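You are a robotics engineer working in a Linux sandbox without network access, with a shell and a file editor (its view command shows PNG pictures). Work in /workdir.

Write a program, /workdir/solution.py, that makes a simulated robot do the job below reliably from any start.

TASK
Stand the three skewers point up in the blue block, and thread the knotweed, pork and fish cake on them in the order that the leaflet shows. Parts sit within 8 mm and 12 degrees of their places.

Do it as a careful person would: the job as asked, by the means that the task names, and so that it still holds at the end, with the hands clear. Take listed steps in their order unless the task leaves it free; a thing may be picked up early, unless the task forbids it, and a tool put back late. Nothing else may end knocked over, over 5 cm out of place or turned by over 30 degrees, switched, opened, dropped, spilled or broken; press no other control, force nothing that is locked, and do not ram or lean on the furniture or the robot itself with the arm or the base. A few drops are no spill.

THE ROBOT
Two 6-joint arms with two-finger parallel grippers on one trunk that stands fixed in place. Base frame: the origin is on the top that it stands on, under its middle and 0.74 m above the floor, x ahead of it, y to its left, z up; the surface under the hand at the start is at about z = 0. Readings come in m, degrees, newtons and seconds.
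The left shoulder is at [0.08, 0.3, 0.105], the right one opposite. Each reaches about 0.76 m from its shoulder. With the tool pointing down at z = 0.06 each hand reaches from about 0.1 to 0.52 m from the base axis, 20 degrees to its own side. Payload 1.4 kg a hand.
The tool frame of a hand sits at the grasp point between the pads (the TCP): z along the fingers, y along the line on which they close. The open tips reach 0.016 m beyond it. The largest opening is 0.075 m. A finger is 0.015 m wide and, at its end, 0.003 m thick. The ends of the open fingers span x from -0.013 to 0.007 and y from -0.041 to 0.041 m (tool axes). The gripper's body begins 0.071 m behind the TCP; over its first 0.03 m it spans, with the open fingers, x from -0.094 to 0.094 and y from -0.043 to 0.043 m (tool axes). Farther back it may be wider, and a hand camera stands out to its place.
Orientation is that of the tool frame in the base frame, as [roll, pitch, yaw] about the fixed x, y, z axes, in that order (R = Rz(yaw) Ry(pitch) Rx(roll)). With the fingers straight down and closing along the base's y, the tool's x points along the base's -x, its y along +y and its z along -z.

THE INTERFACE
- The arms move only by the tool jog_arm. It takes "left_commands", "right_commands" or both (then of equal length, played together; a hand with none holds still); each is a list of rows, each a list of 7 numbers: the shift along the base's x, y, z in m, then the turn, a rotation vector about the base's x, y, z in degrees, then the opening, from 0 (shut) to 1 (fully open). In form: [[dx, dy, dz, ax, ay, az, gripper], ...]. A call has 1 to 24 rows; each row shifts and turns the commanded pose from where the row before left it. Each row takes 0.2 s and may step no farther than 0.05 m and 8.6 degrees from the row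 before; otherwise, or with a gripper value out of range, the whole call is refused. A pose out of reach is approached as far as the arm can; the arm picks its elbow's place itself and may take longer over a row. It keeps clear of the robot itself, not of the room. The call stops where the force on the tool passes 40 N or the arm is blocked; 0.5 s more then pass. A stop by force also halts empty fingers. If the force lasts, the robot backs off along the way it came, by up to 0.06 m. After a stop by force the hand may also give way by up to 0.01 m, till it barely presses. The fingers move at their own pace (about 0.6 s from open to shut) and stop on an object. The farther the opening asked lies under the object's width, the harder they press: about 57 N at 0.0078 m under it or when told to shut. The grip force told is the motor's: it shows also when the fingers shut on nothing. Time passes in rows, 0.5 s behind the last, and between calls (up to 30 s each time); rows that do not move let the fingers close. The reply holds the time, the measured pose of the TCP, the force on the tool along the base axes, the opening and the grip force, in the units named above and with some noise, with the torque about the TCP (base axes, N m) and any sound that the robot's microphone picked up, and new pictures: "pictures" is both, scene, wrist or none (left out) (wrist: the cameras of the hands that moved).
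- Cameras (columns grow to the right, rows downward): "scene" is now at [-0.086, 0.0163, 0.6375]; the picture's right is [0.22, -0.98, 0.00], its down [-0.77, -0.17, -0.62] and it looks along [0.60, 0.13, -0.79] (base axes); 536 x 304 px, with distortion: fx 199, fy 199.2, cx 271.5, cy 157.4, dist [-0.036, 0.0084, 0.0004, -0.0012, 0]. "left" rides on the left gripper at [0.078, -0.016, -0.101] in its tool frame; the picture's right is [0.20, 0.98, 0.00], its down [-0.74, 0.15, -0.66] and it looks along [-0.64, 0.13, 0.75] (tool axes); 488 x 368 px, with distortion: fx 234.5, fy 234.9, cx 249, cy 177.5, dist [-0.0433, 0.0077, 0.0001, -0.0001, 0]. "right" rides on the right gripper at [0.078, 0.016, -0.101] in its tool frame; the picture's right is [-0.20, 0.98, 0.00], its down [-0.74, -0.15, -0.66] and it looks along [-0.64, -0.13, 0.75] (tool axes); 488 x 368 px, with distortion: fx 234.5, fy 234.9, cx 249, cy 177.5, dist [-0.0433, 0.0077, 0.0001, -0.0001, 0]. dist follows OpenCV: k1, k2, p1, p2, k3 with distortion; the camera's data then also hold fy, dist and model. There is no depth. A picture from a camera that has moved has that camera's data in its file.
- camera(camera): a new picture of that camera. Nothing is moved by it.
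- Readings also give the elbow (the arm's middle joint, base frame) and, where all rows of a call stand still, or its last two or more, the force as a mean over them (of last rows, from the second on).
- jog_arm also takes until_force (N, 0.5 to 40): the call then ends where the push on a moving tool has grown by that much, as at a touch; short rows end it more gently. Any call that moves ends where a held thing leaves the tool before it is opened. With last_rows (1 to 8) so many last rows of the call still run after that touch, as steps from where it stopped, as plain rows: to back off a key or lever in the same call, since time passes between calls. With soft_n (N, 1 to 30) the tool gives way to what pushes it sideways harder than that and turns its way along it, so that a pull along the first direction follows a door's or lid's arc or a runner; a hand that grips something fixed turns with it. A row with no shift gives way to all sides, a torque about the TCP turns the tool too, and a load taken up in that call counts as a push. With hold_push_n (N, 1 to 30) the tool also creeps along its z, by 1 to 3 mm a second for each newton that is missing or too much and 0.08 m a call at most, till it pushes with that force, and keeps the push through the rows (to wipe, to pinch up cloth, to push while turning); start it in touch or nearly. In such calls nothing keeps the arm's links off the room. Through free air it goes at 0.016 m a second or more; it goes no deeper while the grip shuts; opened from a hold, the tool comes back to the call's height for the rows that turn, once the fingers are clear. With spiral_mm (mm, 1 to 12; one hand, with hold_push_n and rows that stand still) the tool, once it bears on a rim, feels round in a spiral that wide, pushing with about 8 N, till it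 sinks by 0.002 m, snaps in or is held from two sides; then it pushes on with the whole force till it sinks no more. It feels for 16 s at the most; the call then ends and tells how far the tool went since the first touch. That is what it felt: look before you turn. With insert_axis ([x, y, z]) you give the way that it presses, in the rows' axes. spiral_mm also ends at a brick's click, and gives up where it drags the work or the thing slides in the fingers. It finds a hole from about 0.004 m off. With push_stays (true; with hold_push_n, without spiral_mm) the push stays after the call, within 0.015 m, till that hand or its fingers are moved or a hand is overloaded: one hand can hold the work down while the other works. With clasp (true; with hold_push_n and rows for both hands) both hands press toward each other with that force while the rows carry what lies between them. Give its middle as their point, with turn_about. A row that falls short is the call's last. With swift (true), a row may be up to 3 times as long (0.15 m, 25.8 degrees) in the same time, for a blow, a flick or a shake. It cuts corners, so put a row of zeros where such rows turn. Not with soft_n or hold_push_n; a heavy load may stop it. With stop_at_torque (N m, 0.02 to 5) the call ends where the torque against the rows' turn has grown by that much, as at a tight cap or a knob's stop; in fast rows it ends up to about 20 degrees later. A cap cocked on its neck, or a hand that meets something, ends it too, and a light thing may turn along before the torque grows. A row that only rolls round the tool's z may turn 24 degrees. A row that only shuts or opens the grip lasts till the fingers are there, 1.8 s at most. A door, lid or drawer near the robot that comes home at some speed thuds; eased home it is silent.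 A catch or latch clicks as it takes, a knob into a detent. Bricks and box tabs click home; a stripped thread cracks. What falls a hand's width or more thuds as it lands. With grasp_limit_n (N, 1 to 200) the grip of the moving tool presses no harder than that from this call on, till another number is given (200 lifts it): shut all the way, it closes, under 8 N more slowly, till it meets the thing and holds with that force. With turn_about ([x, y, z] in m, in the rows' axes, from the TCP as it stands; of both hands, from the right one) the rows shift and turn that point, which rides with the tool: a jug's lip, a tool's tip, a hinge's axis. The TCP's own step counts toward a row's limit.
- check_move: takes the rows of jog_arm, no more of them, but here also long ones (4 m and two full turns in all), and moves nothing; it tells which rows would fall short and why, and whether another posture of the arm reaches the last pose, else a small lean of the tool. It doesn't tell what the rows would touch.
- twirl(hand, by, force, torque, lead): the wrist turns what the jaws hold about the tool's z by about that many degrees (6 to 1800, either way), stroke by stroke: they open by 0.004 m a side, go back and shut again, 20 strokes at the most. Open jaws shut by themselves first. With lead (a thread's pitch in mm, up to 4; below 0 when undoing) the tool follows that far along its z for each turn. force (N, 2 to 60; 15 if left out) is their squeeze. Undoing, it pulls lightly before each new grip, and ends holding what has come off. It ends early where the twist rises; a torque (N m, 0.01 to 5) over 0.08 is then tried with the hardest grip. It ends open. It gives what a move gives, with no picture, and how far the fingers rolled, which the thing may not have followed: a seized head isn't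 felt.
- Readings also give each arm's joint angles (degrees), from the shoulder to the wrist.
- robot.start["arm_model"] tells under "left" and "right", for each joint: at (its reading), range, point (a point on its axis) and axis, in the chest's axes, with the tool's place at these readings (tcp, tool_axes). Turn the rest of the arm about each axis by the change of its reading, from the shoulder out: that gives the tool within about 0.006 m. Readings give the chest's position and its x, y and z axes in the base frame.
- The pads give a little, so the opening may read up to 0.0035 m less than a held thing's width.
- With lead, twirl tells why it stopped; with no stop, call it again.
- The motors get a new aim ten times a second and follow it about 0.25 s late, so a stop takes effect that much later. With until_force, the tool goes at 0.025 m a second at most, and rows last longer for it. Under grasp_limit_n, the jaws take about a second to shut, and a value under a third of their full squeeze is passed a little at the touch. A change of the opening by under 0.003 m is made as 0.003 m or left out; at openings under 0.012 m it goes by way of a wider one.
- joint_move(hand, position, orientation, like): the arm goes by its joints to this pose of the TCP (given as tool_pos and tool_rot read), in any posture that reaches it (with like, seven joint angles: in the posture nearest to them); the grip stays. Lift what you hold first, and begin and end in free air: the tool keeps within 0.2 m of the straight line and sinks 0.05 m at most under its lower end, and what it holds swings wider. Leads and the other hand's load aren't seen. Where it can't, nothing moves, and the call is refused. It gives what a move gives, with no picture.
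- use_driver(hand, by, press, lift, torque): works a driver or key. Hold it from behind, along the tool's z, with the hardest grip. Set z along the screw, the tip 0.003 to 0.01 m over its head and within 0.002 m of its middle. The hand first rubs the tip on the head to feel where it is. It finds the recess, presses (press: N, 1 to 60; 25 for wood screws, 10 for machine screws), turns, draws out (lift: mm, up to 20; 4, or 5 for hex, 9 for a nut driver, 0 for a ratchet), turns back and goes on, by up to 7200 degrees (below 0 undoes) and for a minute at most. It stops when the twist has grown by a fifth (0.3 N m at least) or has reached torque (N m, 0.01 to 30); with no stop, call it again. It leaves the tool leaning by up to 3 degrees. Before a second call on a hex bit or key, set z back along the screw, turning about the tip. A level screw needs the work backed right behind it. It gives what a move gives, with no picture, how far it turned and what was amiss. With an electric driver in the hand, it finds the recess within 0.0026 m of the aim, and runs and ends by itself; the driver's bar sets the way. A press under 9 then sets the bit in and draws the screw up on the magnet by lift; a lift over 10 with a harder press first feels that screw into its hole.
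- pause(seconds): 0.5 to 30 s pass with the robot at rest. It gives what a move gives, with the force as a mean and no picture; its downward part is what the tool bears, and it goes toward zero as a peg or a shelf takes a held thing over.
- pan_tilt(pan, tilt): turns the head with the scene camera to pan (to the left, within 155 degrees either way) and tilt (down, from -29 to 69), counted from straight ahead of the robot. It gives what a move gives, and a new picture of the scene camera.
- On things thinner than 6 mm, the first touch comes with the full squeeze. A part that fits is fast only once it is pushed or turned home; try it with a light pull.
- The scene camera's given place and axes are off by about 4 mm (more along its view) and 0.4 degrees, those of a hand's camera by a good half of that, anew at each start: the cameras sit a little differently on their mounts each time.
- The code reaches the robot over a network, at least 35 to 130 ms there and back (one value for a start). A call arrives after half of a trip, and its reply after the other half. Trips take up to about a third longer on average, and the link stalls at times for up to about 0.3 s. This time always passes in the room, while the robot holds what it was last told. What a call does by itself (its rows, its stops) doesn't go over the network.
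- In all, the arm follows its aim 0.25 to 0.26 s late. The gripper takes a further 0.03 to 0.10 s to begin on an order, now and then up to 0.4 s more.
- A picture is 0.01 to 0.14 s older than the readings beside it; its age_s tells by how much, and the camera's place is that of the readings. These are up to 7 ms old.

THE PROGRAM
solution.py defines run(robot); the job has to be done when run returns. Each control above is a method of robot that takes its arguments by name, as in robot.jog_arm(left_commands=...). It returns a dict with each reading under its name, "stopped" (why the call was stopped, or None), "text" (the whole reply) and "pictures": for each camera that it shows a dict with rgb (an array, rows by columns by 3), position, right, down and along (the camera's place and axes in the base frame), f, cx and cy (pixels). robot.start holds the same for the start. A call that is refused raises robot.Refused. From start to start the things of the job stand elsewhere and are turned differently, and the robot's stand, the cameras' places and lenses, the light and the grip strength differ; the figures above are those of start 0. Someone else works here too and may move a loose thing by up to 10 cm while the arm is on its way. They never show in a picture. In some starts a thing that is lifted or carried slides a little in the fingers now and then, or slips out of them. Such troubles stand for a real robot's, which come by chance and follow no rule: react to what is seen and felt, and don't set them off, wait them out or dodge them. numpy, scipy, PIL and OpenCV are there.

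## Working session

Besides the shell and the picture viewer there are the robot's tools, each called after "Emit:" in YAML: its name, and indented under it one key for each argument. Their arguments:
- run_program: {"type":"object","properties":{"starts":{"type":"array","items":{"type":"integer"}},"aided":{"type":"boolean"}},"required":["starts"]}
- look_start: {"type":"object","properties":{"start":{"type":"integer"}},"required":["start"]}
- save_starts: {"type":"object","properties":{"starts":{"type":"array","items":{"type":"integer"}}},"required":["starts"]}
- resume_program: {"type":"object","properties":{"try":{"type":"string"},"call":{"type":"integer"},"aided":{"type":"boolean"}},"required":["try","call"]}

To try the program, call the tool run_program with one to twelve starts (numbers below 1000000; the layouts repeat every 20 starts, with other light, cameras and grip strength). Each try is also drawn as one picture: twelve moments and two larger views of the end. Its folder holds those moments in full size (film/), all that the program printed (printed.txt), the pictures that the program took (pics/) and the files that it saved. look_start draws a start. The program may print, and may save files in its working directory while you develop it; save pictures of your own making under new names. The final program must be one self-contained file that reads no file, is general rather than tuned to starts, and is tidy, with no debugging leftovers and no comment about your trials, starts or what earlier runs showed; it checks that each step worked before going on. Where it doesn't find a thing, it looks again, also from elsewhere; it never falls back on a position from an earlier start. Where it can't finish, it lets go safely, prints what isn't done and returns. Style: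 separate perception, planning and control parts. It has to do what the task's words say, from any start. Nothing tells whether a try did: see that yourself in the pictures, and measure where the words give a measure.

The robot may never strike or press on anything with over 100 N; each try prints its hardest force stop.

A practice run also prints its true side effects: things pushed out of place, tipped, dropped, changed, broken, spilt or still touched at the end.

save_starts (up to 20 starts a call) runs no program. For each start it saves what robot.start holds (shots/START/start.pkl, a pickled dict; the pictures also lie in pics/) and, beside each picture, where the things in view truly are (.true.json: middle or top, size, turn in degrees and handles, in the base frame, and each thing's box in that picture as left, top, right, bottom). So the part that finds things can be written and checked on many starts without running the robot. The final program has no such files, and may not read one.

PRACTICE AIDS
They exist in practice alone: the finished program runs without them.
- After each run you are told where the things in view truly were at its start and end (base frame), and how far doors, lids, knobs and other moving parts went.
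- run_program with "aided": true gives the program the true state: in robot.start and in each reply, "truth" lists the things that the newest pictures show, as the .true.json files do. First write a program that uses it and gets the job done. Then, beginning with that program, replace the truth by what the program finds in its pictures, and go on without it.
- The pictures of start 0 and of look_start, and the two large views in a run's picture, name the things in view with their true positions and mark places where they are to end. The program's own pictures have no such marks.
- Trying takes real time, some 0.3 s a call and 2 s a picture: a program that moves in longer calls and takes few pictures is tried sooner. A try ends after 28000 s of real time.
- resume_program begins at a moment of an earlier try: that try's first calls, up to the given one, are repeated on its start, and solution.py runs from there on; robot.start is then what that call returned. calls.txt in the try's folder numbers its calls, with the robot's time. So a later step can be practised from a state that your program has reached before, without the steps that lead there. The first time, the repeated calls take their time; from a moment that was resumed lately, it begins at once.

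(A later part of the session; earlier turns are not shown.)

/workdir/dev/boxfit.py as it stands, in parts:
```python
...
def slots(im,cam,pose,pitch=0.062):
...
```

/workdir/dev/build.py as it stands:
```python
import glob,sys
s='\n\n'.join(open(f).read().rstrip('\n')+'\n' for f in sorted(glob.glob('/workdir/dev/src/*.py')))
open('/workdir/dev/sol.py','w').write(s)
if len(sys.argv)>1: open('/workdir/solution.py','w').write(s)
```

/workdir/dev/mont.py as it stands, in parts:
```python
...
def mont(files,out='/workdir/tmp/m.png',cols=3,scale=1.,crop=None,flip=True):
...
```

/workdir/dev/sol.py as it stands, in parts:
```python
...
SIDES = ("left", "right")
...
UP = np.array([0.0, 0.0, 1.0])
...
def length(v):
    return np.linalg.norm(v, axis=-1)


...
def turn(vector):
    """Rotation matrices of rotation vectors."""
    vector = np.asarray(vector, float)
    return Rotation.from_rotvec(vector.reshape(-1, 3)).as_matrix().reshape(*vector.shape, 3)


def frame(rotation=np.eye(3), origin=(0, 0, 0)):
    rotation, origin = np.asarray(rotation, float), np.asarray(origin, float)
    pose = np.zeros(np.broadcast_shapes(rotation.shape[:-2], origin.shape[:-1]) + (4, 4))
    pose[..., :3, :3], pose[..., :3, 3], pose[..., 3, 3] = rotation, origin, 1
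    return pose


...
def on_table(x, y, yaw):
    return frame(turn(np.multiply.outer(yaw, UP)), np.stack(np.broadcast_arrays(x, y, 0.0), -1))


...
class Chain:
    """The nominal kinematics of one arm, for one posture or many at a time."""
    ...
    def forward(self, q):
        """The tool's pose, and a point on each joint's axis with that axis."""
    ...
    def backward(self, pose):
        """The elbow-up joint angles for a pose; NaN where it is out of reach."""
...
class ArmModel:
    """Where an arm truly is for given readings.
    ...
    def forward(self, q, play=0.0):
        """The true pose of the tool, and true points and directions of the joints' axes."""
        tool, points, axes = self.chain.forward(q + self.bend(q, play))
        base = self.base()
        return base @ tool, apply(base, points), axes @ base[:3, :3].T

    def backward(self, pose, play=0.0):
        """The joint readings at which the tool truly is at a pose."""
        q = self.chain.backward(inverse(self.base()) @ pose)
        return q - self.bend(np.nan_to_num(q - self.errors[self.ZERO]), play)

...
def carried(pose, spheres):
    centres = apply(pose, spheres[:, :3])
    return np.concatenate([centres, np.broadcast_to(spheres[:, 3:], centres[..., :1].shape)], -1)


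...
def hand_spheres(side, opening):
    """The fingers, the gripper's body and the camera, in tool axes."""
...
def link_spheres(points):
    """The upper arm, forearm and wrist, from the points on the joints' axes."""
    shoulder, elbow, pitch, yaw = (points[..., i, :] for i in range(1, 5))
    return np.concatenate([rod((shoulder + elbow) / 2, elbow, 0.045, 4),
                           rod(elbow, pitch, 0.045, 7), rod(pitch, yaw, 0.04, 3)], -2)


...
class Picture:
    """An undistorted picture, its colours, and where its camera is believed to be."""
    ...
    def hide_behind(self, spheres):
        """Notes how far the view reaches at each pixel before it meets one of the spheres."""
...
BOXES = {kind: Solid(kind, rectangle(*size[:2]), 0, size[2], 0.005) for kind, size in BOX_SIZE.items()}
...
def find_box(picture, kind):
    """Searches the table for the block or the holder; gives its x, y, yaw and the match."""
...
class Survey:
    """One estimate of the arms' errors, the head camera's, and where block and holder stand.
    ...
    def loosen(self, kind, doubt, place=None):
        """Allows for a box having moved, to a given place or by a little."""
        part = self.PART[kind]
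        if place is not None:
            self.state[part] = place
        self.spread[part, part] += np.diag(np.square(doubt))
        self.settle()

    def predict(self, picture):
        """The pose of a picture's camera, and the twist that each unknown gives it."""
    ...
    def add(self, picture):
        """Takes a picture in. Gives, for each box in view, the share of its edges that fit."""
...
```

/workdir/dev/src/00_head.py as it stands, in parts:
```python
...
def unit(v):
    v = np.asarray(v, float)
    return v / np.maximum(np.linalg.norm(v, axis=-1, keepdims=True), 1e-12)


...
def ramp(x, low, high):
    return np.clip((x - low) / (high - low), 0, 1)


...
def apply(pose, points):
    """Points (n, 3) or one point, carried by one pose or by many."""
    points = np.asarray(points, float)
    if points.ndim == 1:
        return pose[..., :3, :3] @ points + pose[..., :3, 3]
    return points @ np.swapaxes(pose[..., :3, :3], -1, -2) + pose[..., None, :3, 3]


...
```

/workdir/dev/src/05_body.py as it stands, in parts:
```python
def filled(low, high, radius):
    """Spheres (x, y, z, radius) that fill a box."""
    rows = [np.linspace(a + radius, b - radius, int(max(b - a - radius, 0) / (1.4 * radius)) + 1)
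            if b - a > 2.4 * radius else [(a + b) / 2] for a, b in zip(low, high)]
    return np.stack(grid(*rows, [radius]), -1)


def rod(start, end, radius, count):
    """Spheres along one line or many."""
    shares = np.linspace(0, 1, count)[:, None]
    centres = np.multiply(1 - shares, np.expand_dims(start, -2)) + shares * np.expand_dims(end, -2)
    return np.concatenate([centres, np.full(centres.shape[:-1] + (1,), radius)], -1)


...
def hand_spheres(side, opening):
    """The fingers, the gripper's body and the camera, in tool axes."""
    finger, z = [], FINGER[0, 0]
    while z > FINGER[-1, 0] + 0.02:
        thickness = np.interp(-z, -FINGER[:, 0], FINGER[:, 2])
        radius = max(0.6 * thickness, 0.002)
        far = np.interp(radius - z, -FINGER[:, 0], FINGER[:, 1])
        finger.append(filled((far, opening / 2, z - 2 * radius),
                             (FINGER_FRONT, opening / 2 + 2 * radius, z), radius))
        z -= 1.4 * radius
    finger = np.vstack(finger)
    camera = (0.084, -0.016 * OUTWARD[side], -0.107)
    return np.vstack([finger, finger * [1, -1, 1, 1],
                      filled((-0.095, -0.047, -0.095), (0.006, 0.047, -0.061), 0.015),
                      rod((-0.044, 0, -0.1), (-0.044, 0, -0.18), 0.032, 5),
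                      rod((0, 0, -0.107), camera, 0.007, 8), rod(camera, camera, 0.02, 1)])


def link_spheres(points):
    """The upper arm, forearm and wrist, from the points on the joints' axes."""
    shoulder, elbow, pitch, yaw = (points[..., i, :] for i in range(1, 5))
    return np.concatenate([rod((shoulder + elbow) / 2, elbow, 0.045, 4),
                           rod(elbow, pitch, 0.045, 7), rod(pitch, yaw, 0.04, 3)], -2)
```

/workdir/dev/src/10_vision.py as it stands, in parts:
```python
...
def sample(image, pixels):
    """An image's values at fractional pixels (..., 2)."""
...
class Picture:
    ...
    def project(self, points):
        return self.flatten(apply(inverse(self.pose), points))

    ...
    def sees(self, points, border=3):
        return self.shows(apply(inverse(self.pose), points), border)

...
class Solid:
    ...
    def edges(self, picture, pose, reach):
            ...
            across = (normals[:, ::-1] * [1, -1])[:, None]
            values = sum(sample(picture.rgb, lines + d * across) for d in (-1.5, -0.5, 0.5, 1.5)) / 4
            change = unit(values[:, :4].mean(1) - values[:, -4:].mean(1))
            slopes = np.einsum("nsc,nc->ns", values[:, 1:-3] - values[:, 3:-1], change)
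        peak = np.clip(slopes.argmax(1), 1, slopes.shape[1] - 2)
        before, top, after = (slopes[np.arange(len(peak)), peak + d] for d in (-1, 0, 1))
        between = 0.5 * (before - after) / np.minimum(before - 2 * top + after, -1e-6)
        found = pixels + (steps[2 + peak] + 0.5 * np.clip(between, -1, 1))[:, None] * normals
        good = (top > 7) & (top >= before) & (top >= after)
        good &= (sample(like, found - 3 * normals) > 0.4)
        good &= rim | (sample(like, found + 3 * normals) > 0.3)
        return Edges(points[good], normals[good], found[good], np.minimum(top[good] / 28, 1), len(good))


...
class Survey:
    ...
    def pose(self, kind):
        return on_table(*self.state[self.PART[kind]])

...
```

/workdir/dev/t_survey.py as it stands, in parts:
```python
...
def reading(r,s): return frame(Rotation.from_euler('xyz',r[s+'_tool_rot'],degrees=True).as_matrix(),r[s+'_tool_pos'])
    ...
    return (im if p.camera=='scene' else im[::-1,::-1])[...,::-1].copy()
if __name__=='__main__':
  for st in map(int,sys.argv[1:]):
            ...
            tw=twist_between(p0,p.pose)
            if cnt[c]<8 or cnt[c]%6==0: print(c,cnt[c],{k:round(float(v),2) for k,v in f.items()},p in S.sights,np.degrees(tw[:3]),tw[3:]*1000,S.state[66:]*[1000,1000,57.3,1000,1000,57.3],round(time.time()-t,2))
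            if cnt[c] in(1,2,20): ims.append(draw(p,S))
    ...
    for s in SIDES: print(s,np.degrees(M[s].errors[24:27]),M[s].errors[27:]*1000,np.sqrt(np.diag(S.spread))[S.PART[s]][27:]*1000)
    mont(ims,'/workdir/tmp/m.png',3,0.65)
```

View /workdir/tmp/m.png

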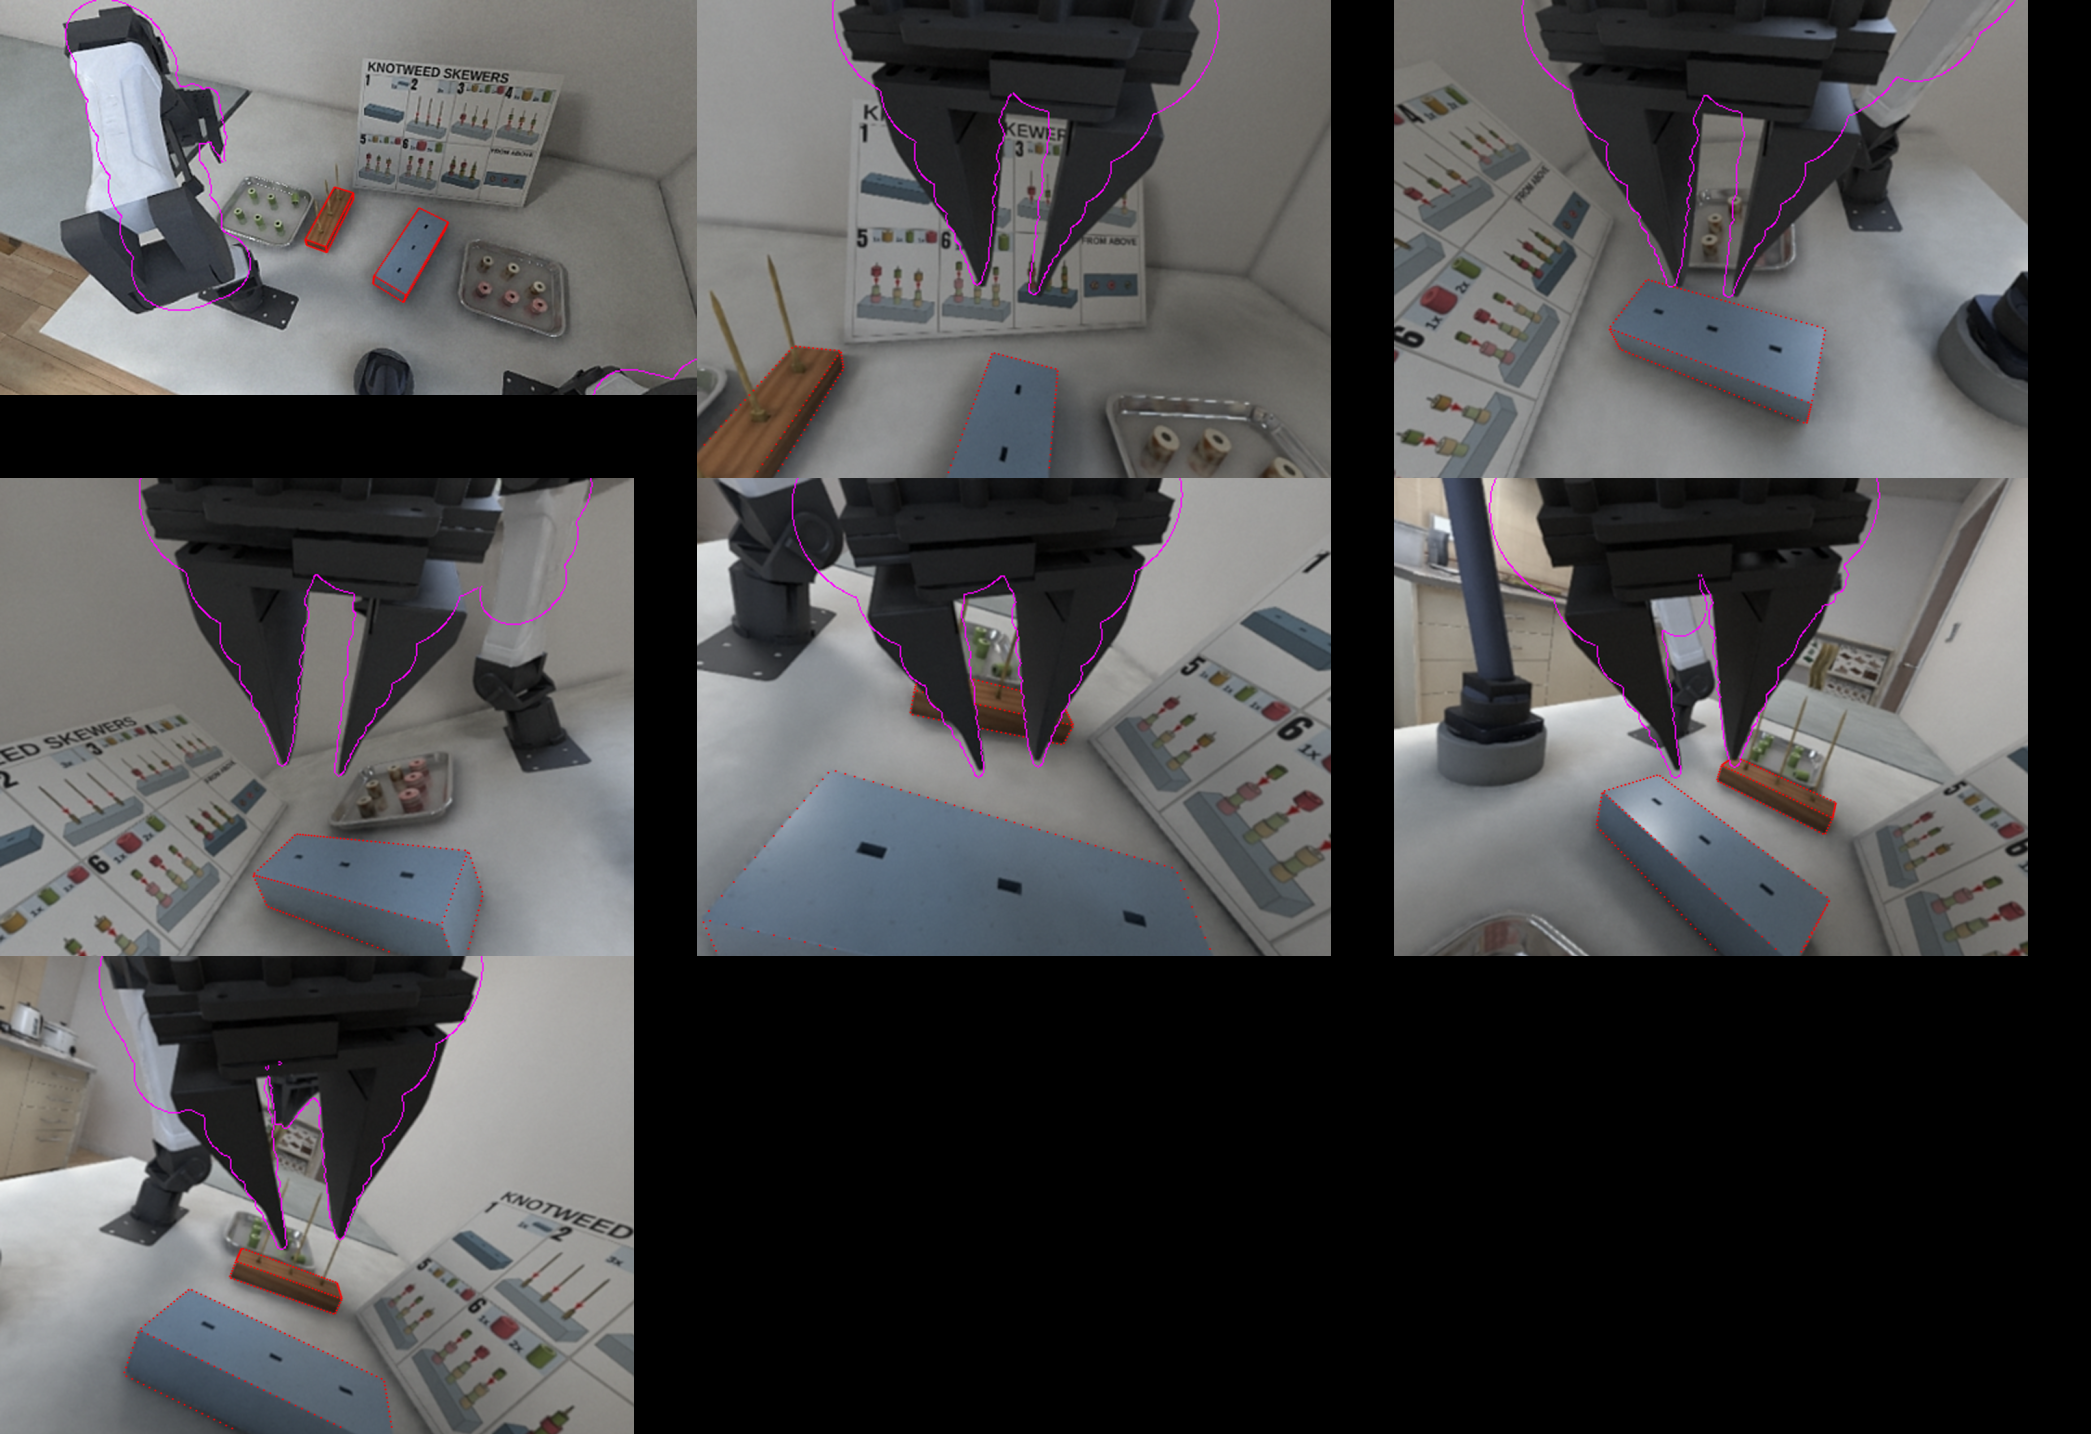

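```bash
cd /workdir && python3 - <<'E'
s=open('dev/src/05_body.py').read()
s=s.replace('''    return np.vstack([finger, finger * [1, -1, 1, 1],
''','''    root = filled((-0.095, opening / 2 + 0.008, -0.072), (0.006, opening / 2 + 0.028, -0.05), 0.01)
    finger = np.vstack([finger, root])
    return np.vstack([finger, finger * [1, -1, 1, 1],
''').replace("(0.006, 0.047, -0.061)","(0.004, 0.047, -0.063)")
s=s.replace('''    return np.concatenate([rod((shoulder + elbow) / 2, elbow, 0.045, 4),
                           rod(elbow, pitch, 0.045, 7), rod(pitch, yaw, 0.04, 3)], -2)''','''    bracket = elbow + 0.055 * unit(np.cross(np.cross(pitch - elbow, UP), pitch - elbow))
    return np.concatenate([rod((shoulder + elbow) / 2, elbow, 0.045, 4),
                           rod(bracket, pitch, 0.045, 7), rod(pitch, yaw, 0.04, 3)], -2)''')
open('dev/src/05_body.py','w').write(s)
s=open('dev/src/10_vision.py').read()
s=s.replace("good = (top > 7)","good = (top > 4)").replace("found - 3 * normals) > 0.4","found - 3 * normals) > 0.25")
s=s.replace("np.minimum(top[good] / 28, 1), len(good))","np.minimum(top[good] / 25, 1), len(good))")
open('dev/src/10_vision.py','w').write(s)
s=open('dev/t_survey.py').read()
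s=s.replace("            if cnt[c]<8 or cnt[c]%6==0: print","""            if c!='scene' and cnt[c]>5:
                FS.append(f.get('block',1));SL+=slots(p,S.pose('block'));TW.append(tw)
            if 0: print""").replace("prev={s","FS=[];SL=[];TW=[];prev={s")
s=s.replace("    mont(ims","    SL=np.array(SL);print('fits',np.sort(FS)[:8],'tw',np.degrees(np.std(TW,0)[:3]),np.std(TW,0)[3:]*1000)\n    for k in(-1,0,1): a=SL[SL[:,0]==k];print(k,len(a),np.median(a[:,1:],0),a[:,1:3].std(0))\n    mont(ims")
s=s.replace("if __name__","""def slots(p,B):
    out=[]
    for k in(-1,0,1):
        a,b=np.meshgrid(np.arange(-12,12.1,.5),np.arange(-9,9.1,.5))
        G=apply(B,(np.array([k*.062,0,.04])+np.stack([a,b,0*a],-1)/1000).reshape(-1,3))
        if not p.sees(G).all(): continue
        I=sample(p.rgb,p.project(G)).mean(1).reshape(a.shape);d=ramp(1-I/np.median(I),0.12,0.5)
        if d[[0,-1]].max()>0.3 or d[:,[0,-1]].max()>0.3 or d.sum()<80: continue
        c=np.array([(a*d).sum(),(b*d).sum()])/d.sum()
        out.append([k,*c,*np.sqrt(12*np.array([(d*(a-c[0])**2).sum(),(d*(b-c[1])**2).sum()])/d.sum())])
    return out
if __name__""")
open('dev/t_survey.py','w').write(s)
E
export OPENBLAS_NUM_THREADS=1; python3 dev/build.py; python3 dev/t_survey.py 0 3 12 14
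```

```text
block [262.4  -20.82  21.61] 0.5430866993777906
holder [336.46  97.62  -0.26] 0.736908283458456
[([0.259, -0.026, 0.02], 24.0)]
left [-0.16 -0.21  0.09] [ 2.26 -2.04  1.96] [0.42 0.68 1.32]
right [-0.16 -0.31 -0.  ] [-2.58  0.85  2.38] [0.29 0.54 0.67]
fits [0.53 0.56 0.57 0.59 0.63 0.65 0.73 0.74] tw [0.06 0.06 0.04] [0.25 0.26 0.22]
-1 10 [-0.62 -0.01 10.99  5.43] [0.36 0.06]
0 25 [-0.58 -0.16 10.94  5.3 ] [0.29 0.09]
1 26 [-0.18 -0.17 10.85  5.23] [0.23 0.15]
block [258.93  12.96 166.5 ] 0.7313136895301716
holder [288.81 215.22  -1.29] 0.5761492705373997
[([0.261, 0.009, 0.02], -14.0), ([0.289, 0.209, 0.013], -93.0)]
left [-0.23 -0.02 -0.08] [-0.06  1.72  0.36] [0.3  0.58 1.  ]
right [ 0.15 -0.    0.03] [2.72 0.86 0.26] [0.24 0.55 0.79]
fits [0.48 0.52 0.53 0.53 0.55 0.55 0.56 0.56] tw [0.05 0.05 0.06] [0.32 0.28 0.33]
-1 39 [-0.07 -0.07 10.78  5.25] [0.28 0.13]
0 41 [ 0.1  -0.04 10.89  5.32] [0.25 0.12]
1 34 [ 0.28 -0.02 11.04  5.27] [0.23 0.1 ]
block [277.31 -21.22 126.63] 0.6094661249358049
holder [280.92 154.85 171.19] 0.6735209410587225
[([0.271, -0.018, 0.02], -54.0)]
left [ 0.19 -0.38  0.06] [ 1.67 -2.27 -1.29] [0.23 0.55 0.86]
right [-0.07 -0.02 -0.02] [-2.36  1.41  2.4 ] [0.3  0.53 0.83]
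fits [0.4  0.59 0.59 0.61 0.61 0.64 0.65 0.67] tw [0.08 0.07 0.05] [0.48 0.26 0.2 ]
-1 24 [-0.2  -0.01 11.09  5.25] [0.35 0.14]
0 42 [-0.05 -0.08 11.14  5.35] [0.34 0.15]
1 33 [ 0.16  0.03 11.04  5.25] [0.31 0.23]
block [232.71  78.09  33.19] 0.7125554186735642
holder [266.79 224.78   5.68] 0.5786228620507836
[([0.235, 0.076, 0.02], 34.0), ([0.266, 0.216, 0.013], -86.0)]
left [ 0.16 -0.05  0.01] [-2.11 -0.55  2.68] [0.3  0.57 0.84]
right [-0.16 -0.16  0.01] [-1.01 -2.28  1.68] [0.24 0.53 0.66]
fits [0.54 0.57 0.6  0.6  0.63 0.65 0.66 0.71] tw [0.08 0.06 0.06] [0.26 0.35 0.26]
-1 23 [-0.29 -0.02 11.17  5.29] [0.14 0.22]
0 40 [-0.19 -0.14 11.12  5.3 ] [0.22 0.13]
1 40 [-0.08 -0.08 11.17  5.25] [0.2  0.15]
```

```bash
cd /workdir && cat > dev/load.py <<'E'
import sys,pickle,time,os
sys.path.insert(0,'/workdir/dev')
from sol import *
from t_survey import reading,draw
from mont import mont
def calibrated(st):
    L=pickle.load(open(f'/workdir/runs/005_start{st}/log.pkl','rb'));s0=L[0]
    M={s:ArmModel(Chain(s0['arm_model'][s],s0['chest position'])) for s in SIDES};S=Survey(M)
    prev={s:np.zeros(6) for s in SIDES};cnt={'left':0,'right':0,'scene':0};pics=[];last={}
    for r in L[1:]:
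        last.update(r);r=dict(last)
        Q={s:M[s].chain.backward(reading(r,s)) for s in SIDES};play={s:np.sign(Q[s]-prev[s]) for s in SIDES};prev=Q
        for c,d in r['pictures'].items():
            p=Picture(c,d,None if c=='scene' else (Q[c],play[c],reading(r,c)));p.pose=S.predict(p)[0]
            sp=[]
            for s in SIDES:
                T,pts,_=M[s].forward(Q[s],play[s]);sp+=[carried(T,hand_spheres(s,round(r[s+'_opening'],3))),link_spheres(pts)]
            p.hide_behind(np.vstack(sp))
            if c=='scene':
                for k in BOXES: S.loosen(k,np.zeros(3),find_box(p,k)[0])
            S.add(p);pics.append(p)
    return S,pics,s0
E
cat > dev/t_leaf.py <<'E'
from load import *
from scipy.optimize import minimize,least_squares
S,pics,s0=calibrated(3)
def card(x): return on_table(*x[:3])@frame(turn([0,x[3],0])@np.array([[0,0,-1],[-1,0,0],[0,1,0.]]))
sc=pics[0];uv=np.array([(353,197),(529,206),(566,73),(363,58)])/1.3
r=least_squares(lambda x:(sc.project(apply(card(x),np.array([[-.21,0,0],[.21,0,0],[.21,x[4],0],[-.21,x[4],0]])))-uv).ravel(),[.42,0,0,.4,.297]);print(r.x,r.fun)
def rect(p,x,step=.002):
    u,v=np.meshgrid(np.arange(-.22,.22,step),np.arange(.31,-.01,-step));W=apply(card(x),np.stack([u,v,0*u],-1).reshape(-1,3))
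    return sample(p.rgb,p.project(W)).reshape(*u.shape,3),p.sees(W).reshape(u.shape)
V=sorted(pics[1:],key=lambda p:-rect(p,r.x)[1].sum())[:16]
def cost(y):
    x=np.array([y[0],r.x[1],y[1],y[2]]);A=[]
    for p in V:
        im,m=rect(p,x);g=np.log(im.mean(2)+5);g=cv2.GaussianBlur(g,(0,0),1)-cv2.GaussianBlur(g,(0,0),5);A.append(g*cv2.erode(m.astype(np.uint8),np.ones((13,13))))
    A=np.array(A);return -(A.sum(0)**2).sum()/(A**2).sum()
o=minimize(cost,r.x[[0,2,3]],method='Nelder-Mead',options=dict(initial_simplex=r.x[[0,2,3]]+np.r_[np.zeros((1,3)),np.diag([.005,.02,.03])],xatol=2e-4,fatol=1e-3));print(o.x,np.degrees(o.x[1:]),o.fun)
x=np.array([o.x[0],r.x[1],*o.x[1:]]);num=0;den=0
for p in V:
    im,m=rect(p,x,.0004);m=cv2.erode(m.astype(np.uint8),np.ones((41,41)))*(1/length(p.eye-card(x)[:3,3]))**6
    im=im/np.percentile(im[m>0],85,axis=0)*230
    num=num+im*m[...,None];den=den+m
im=np.clip(num/(den[...,None]+1e-9),0,255).astype(np.uint8)[...,::-1].copy()
for u in np.arange(-.2,.21,.02): cv2.putText(im,f'{u*1000:.0f}',(int((u+.22)/.0004)-10,12),0,.4,(0,0,255));cv2.line(im,(int((u+.22)/.0004),14),(int((u+.22)/.0004),24),(0,0,255))
for v in np.arange(0,.3,.02): cv2.putText(im,f'{v*1000:.0f}',(0,int((.31-v)/.0004)),0,.4,(0,0,255))
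cv2.imwrite('/workdir/tmp/m.png',im);cv2.imwrite('/workdir/tmp/card.png',im)
E
export OPENBLAS_NUM_THREADS=1; cd dev && python3 t_leaf.py
```

```text
[ 0.43 -0.02  0.24  0.53  0.31] [ 2.12 -1.07 -2.37  1.89  0.11 -1.74  0.15  1.83]
[0.44 0.18 0.53] [10.51 30.21] -9.59608268737793
```

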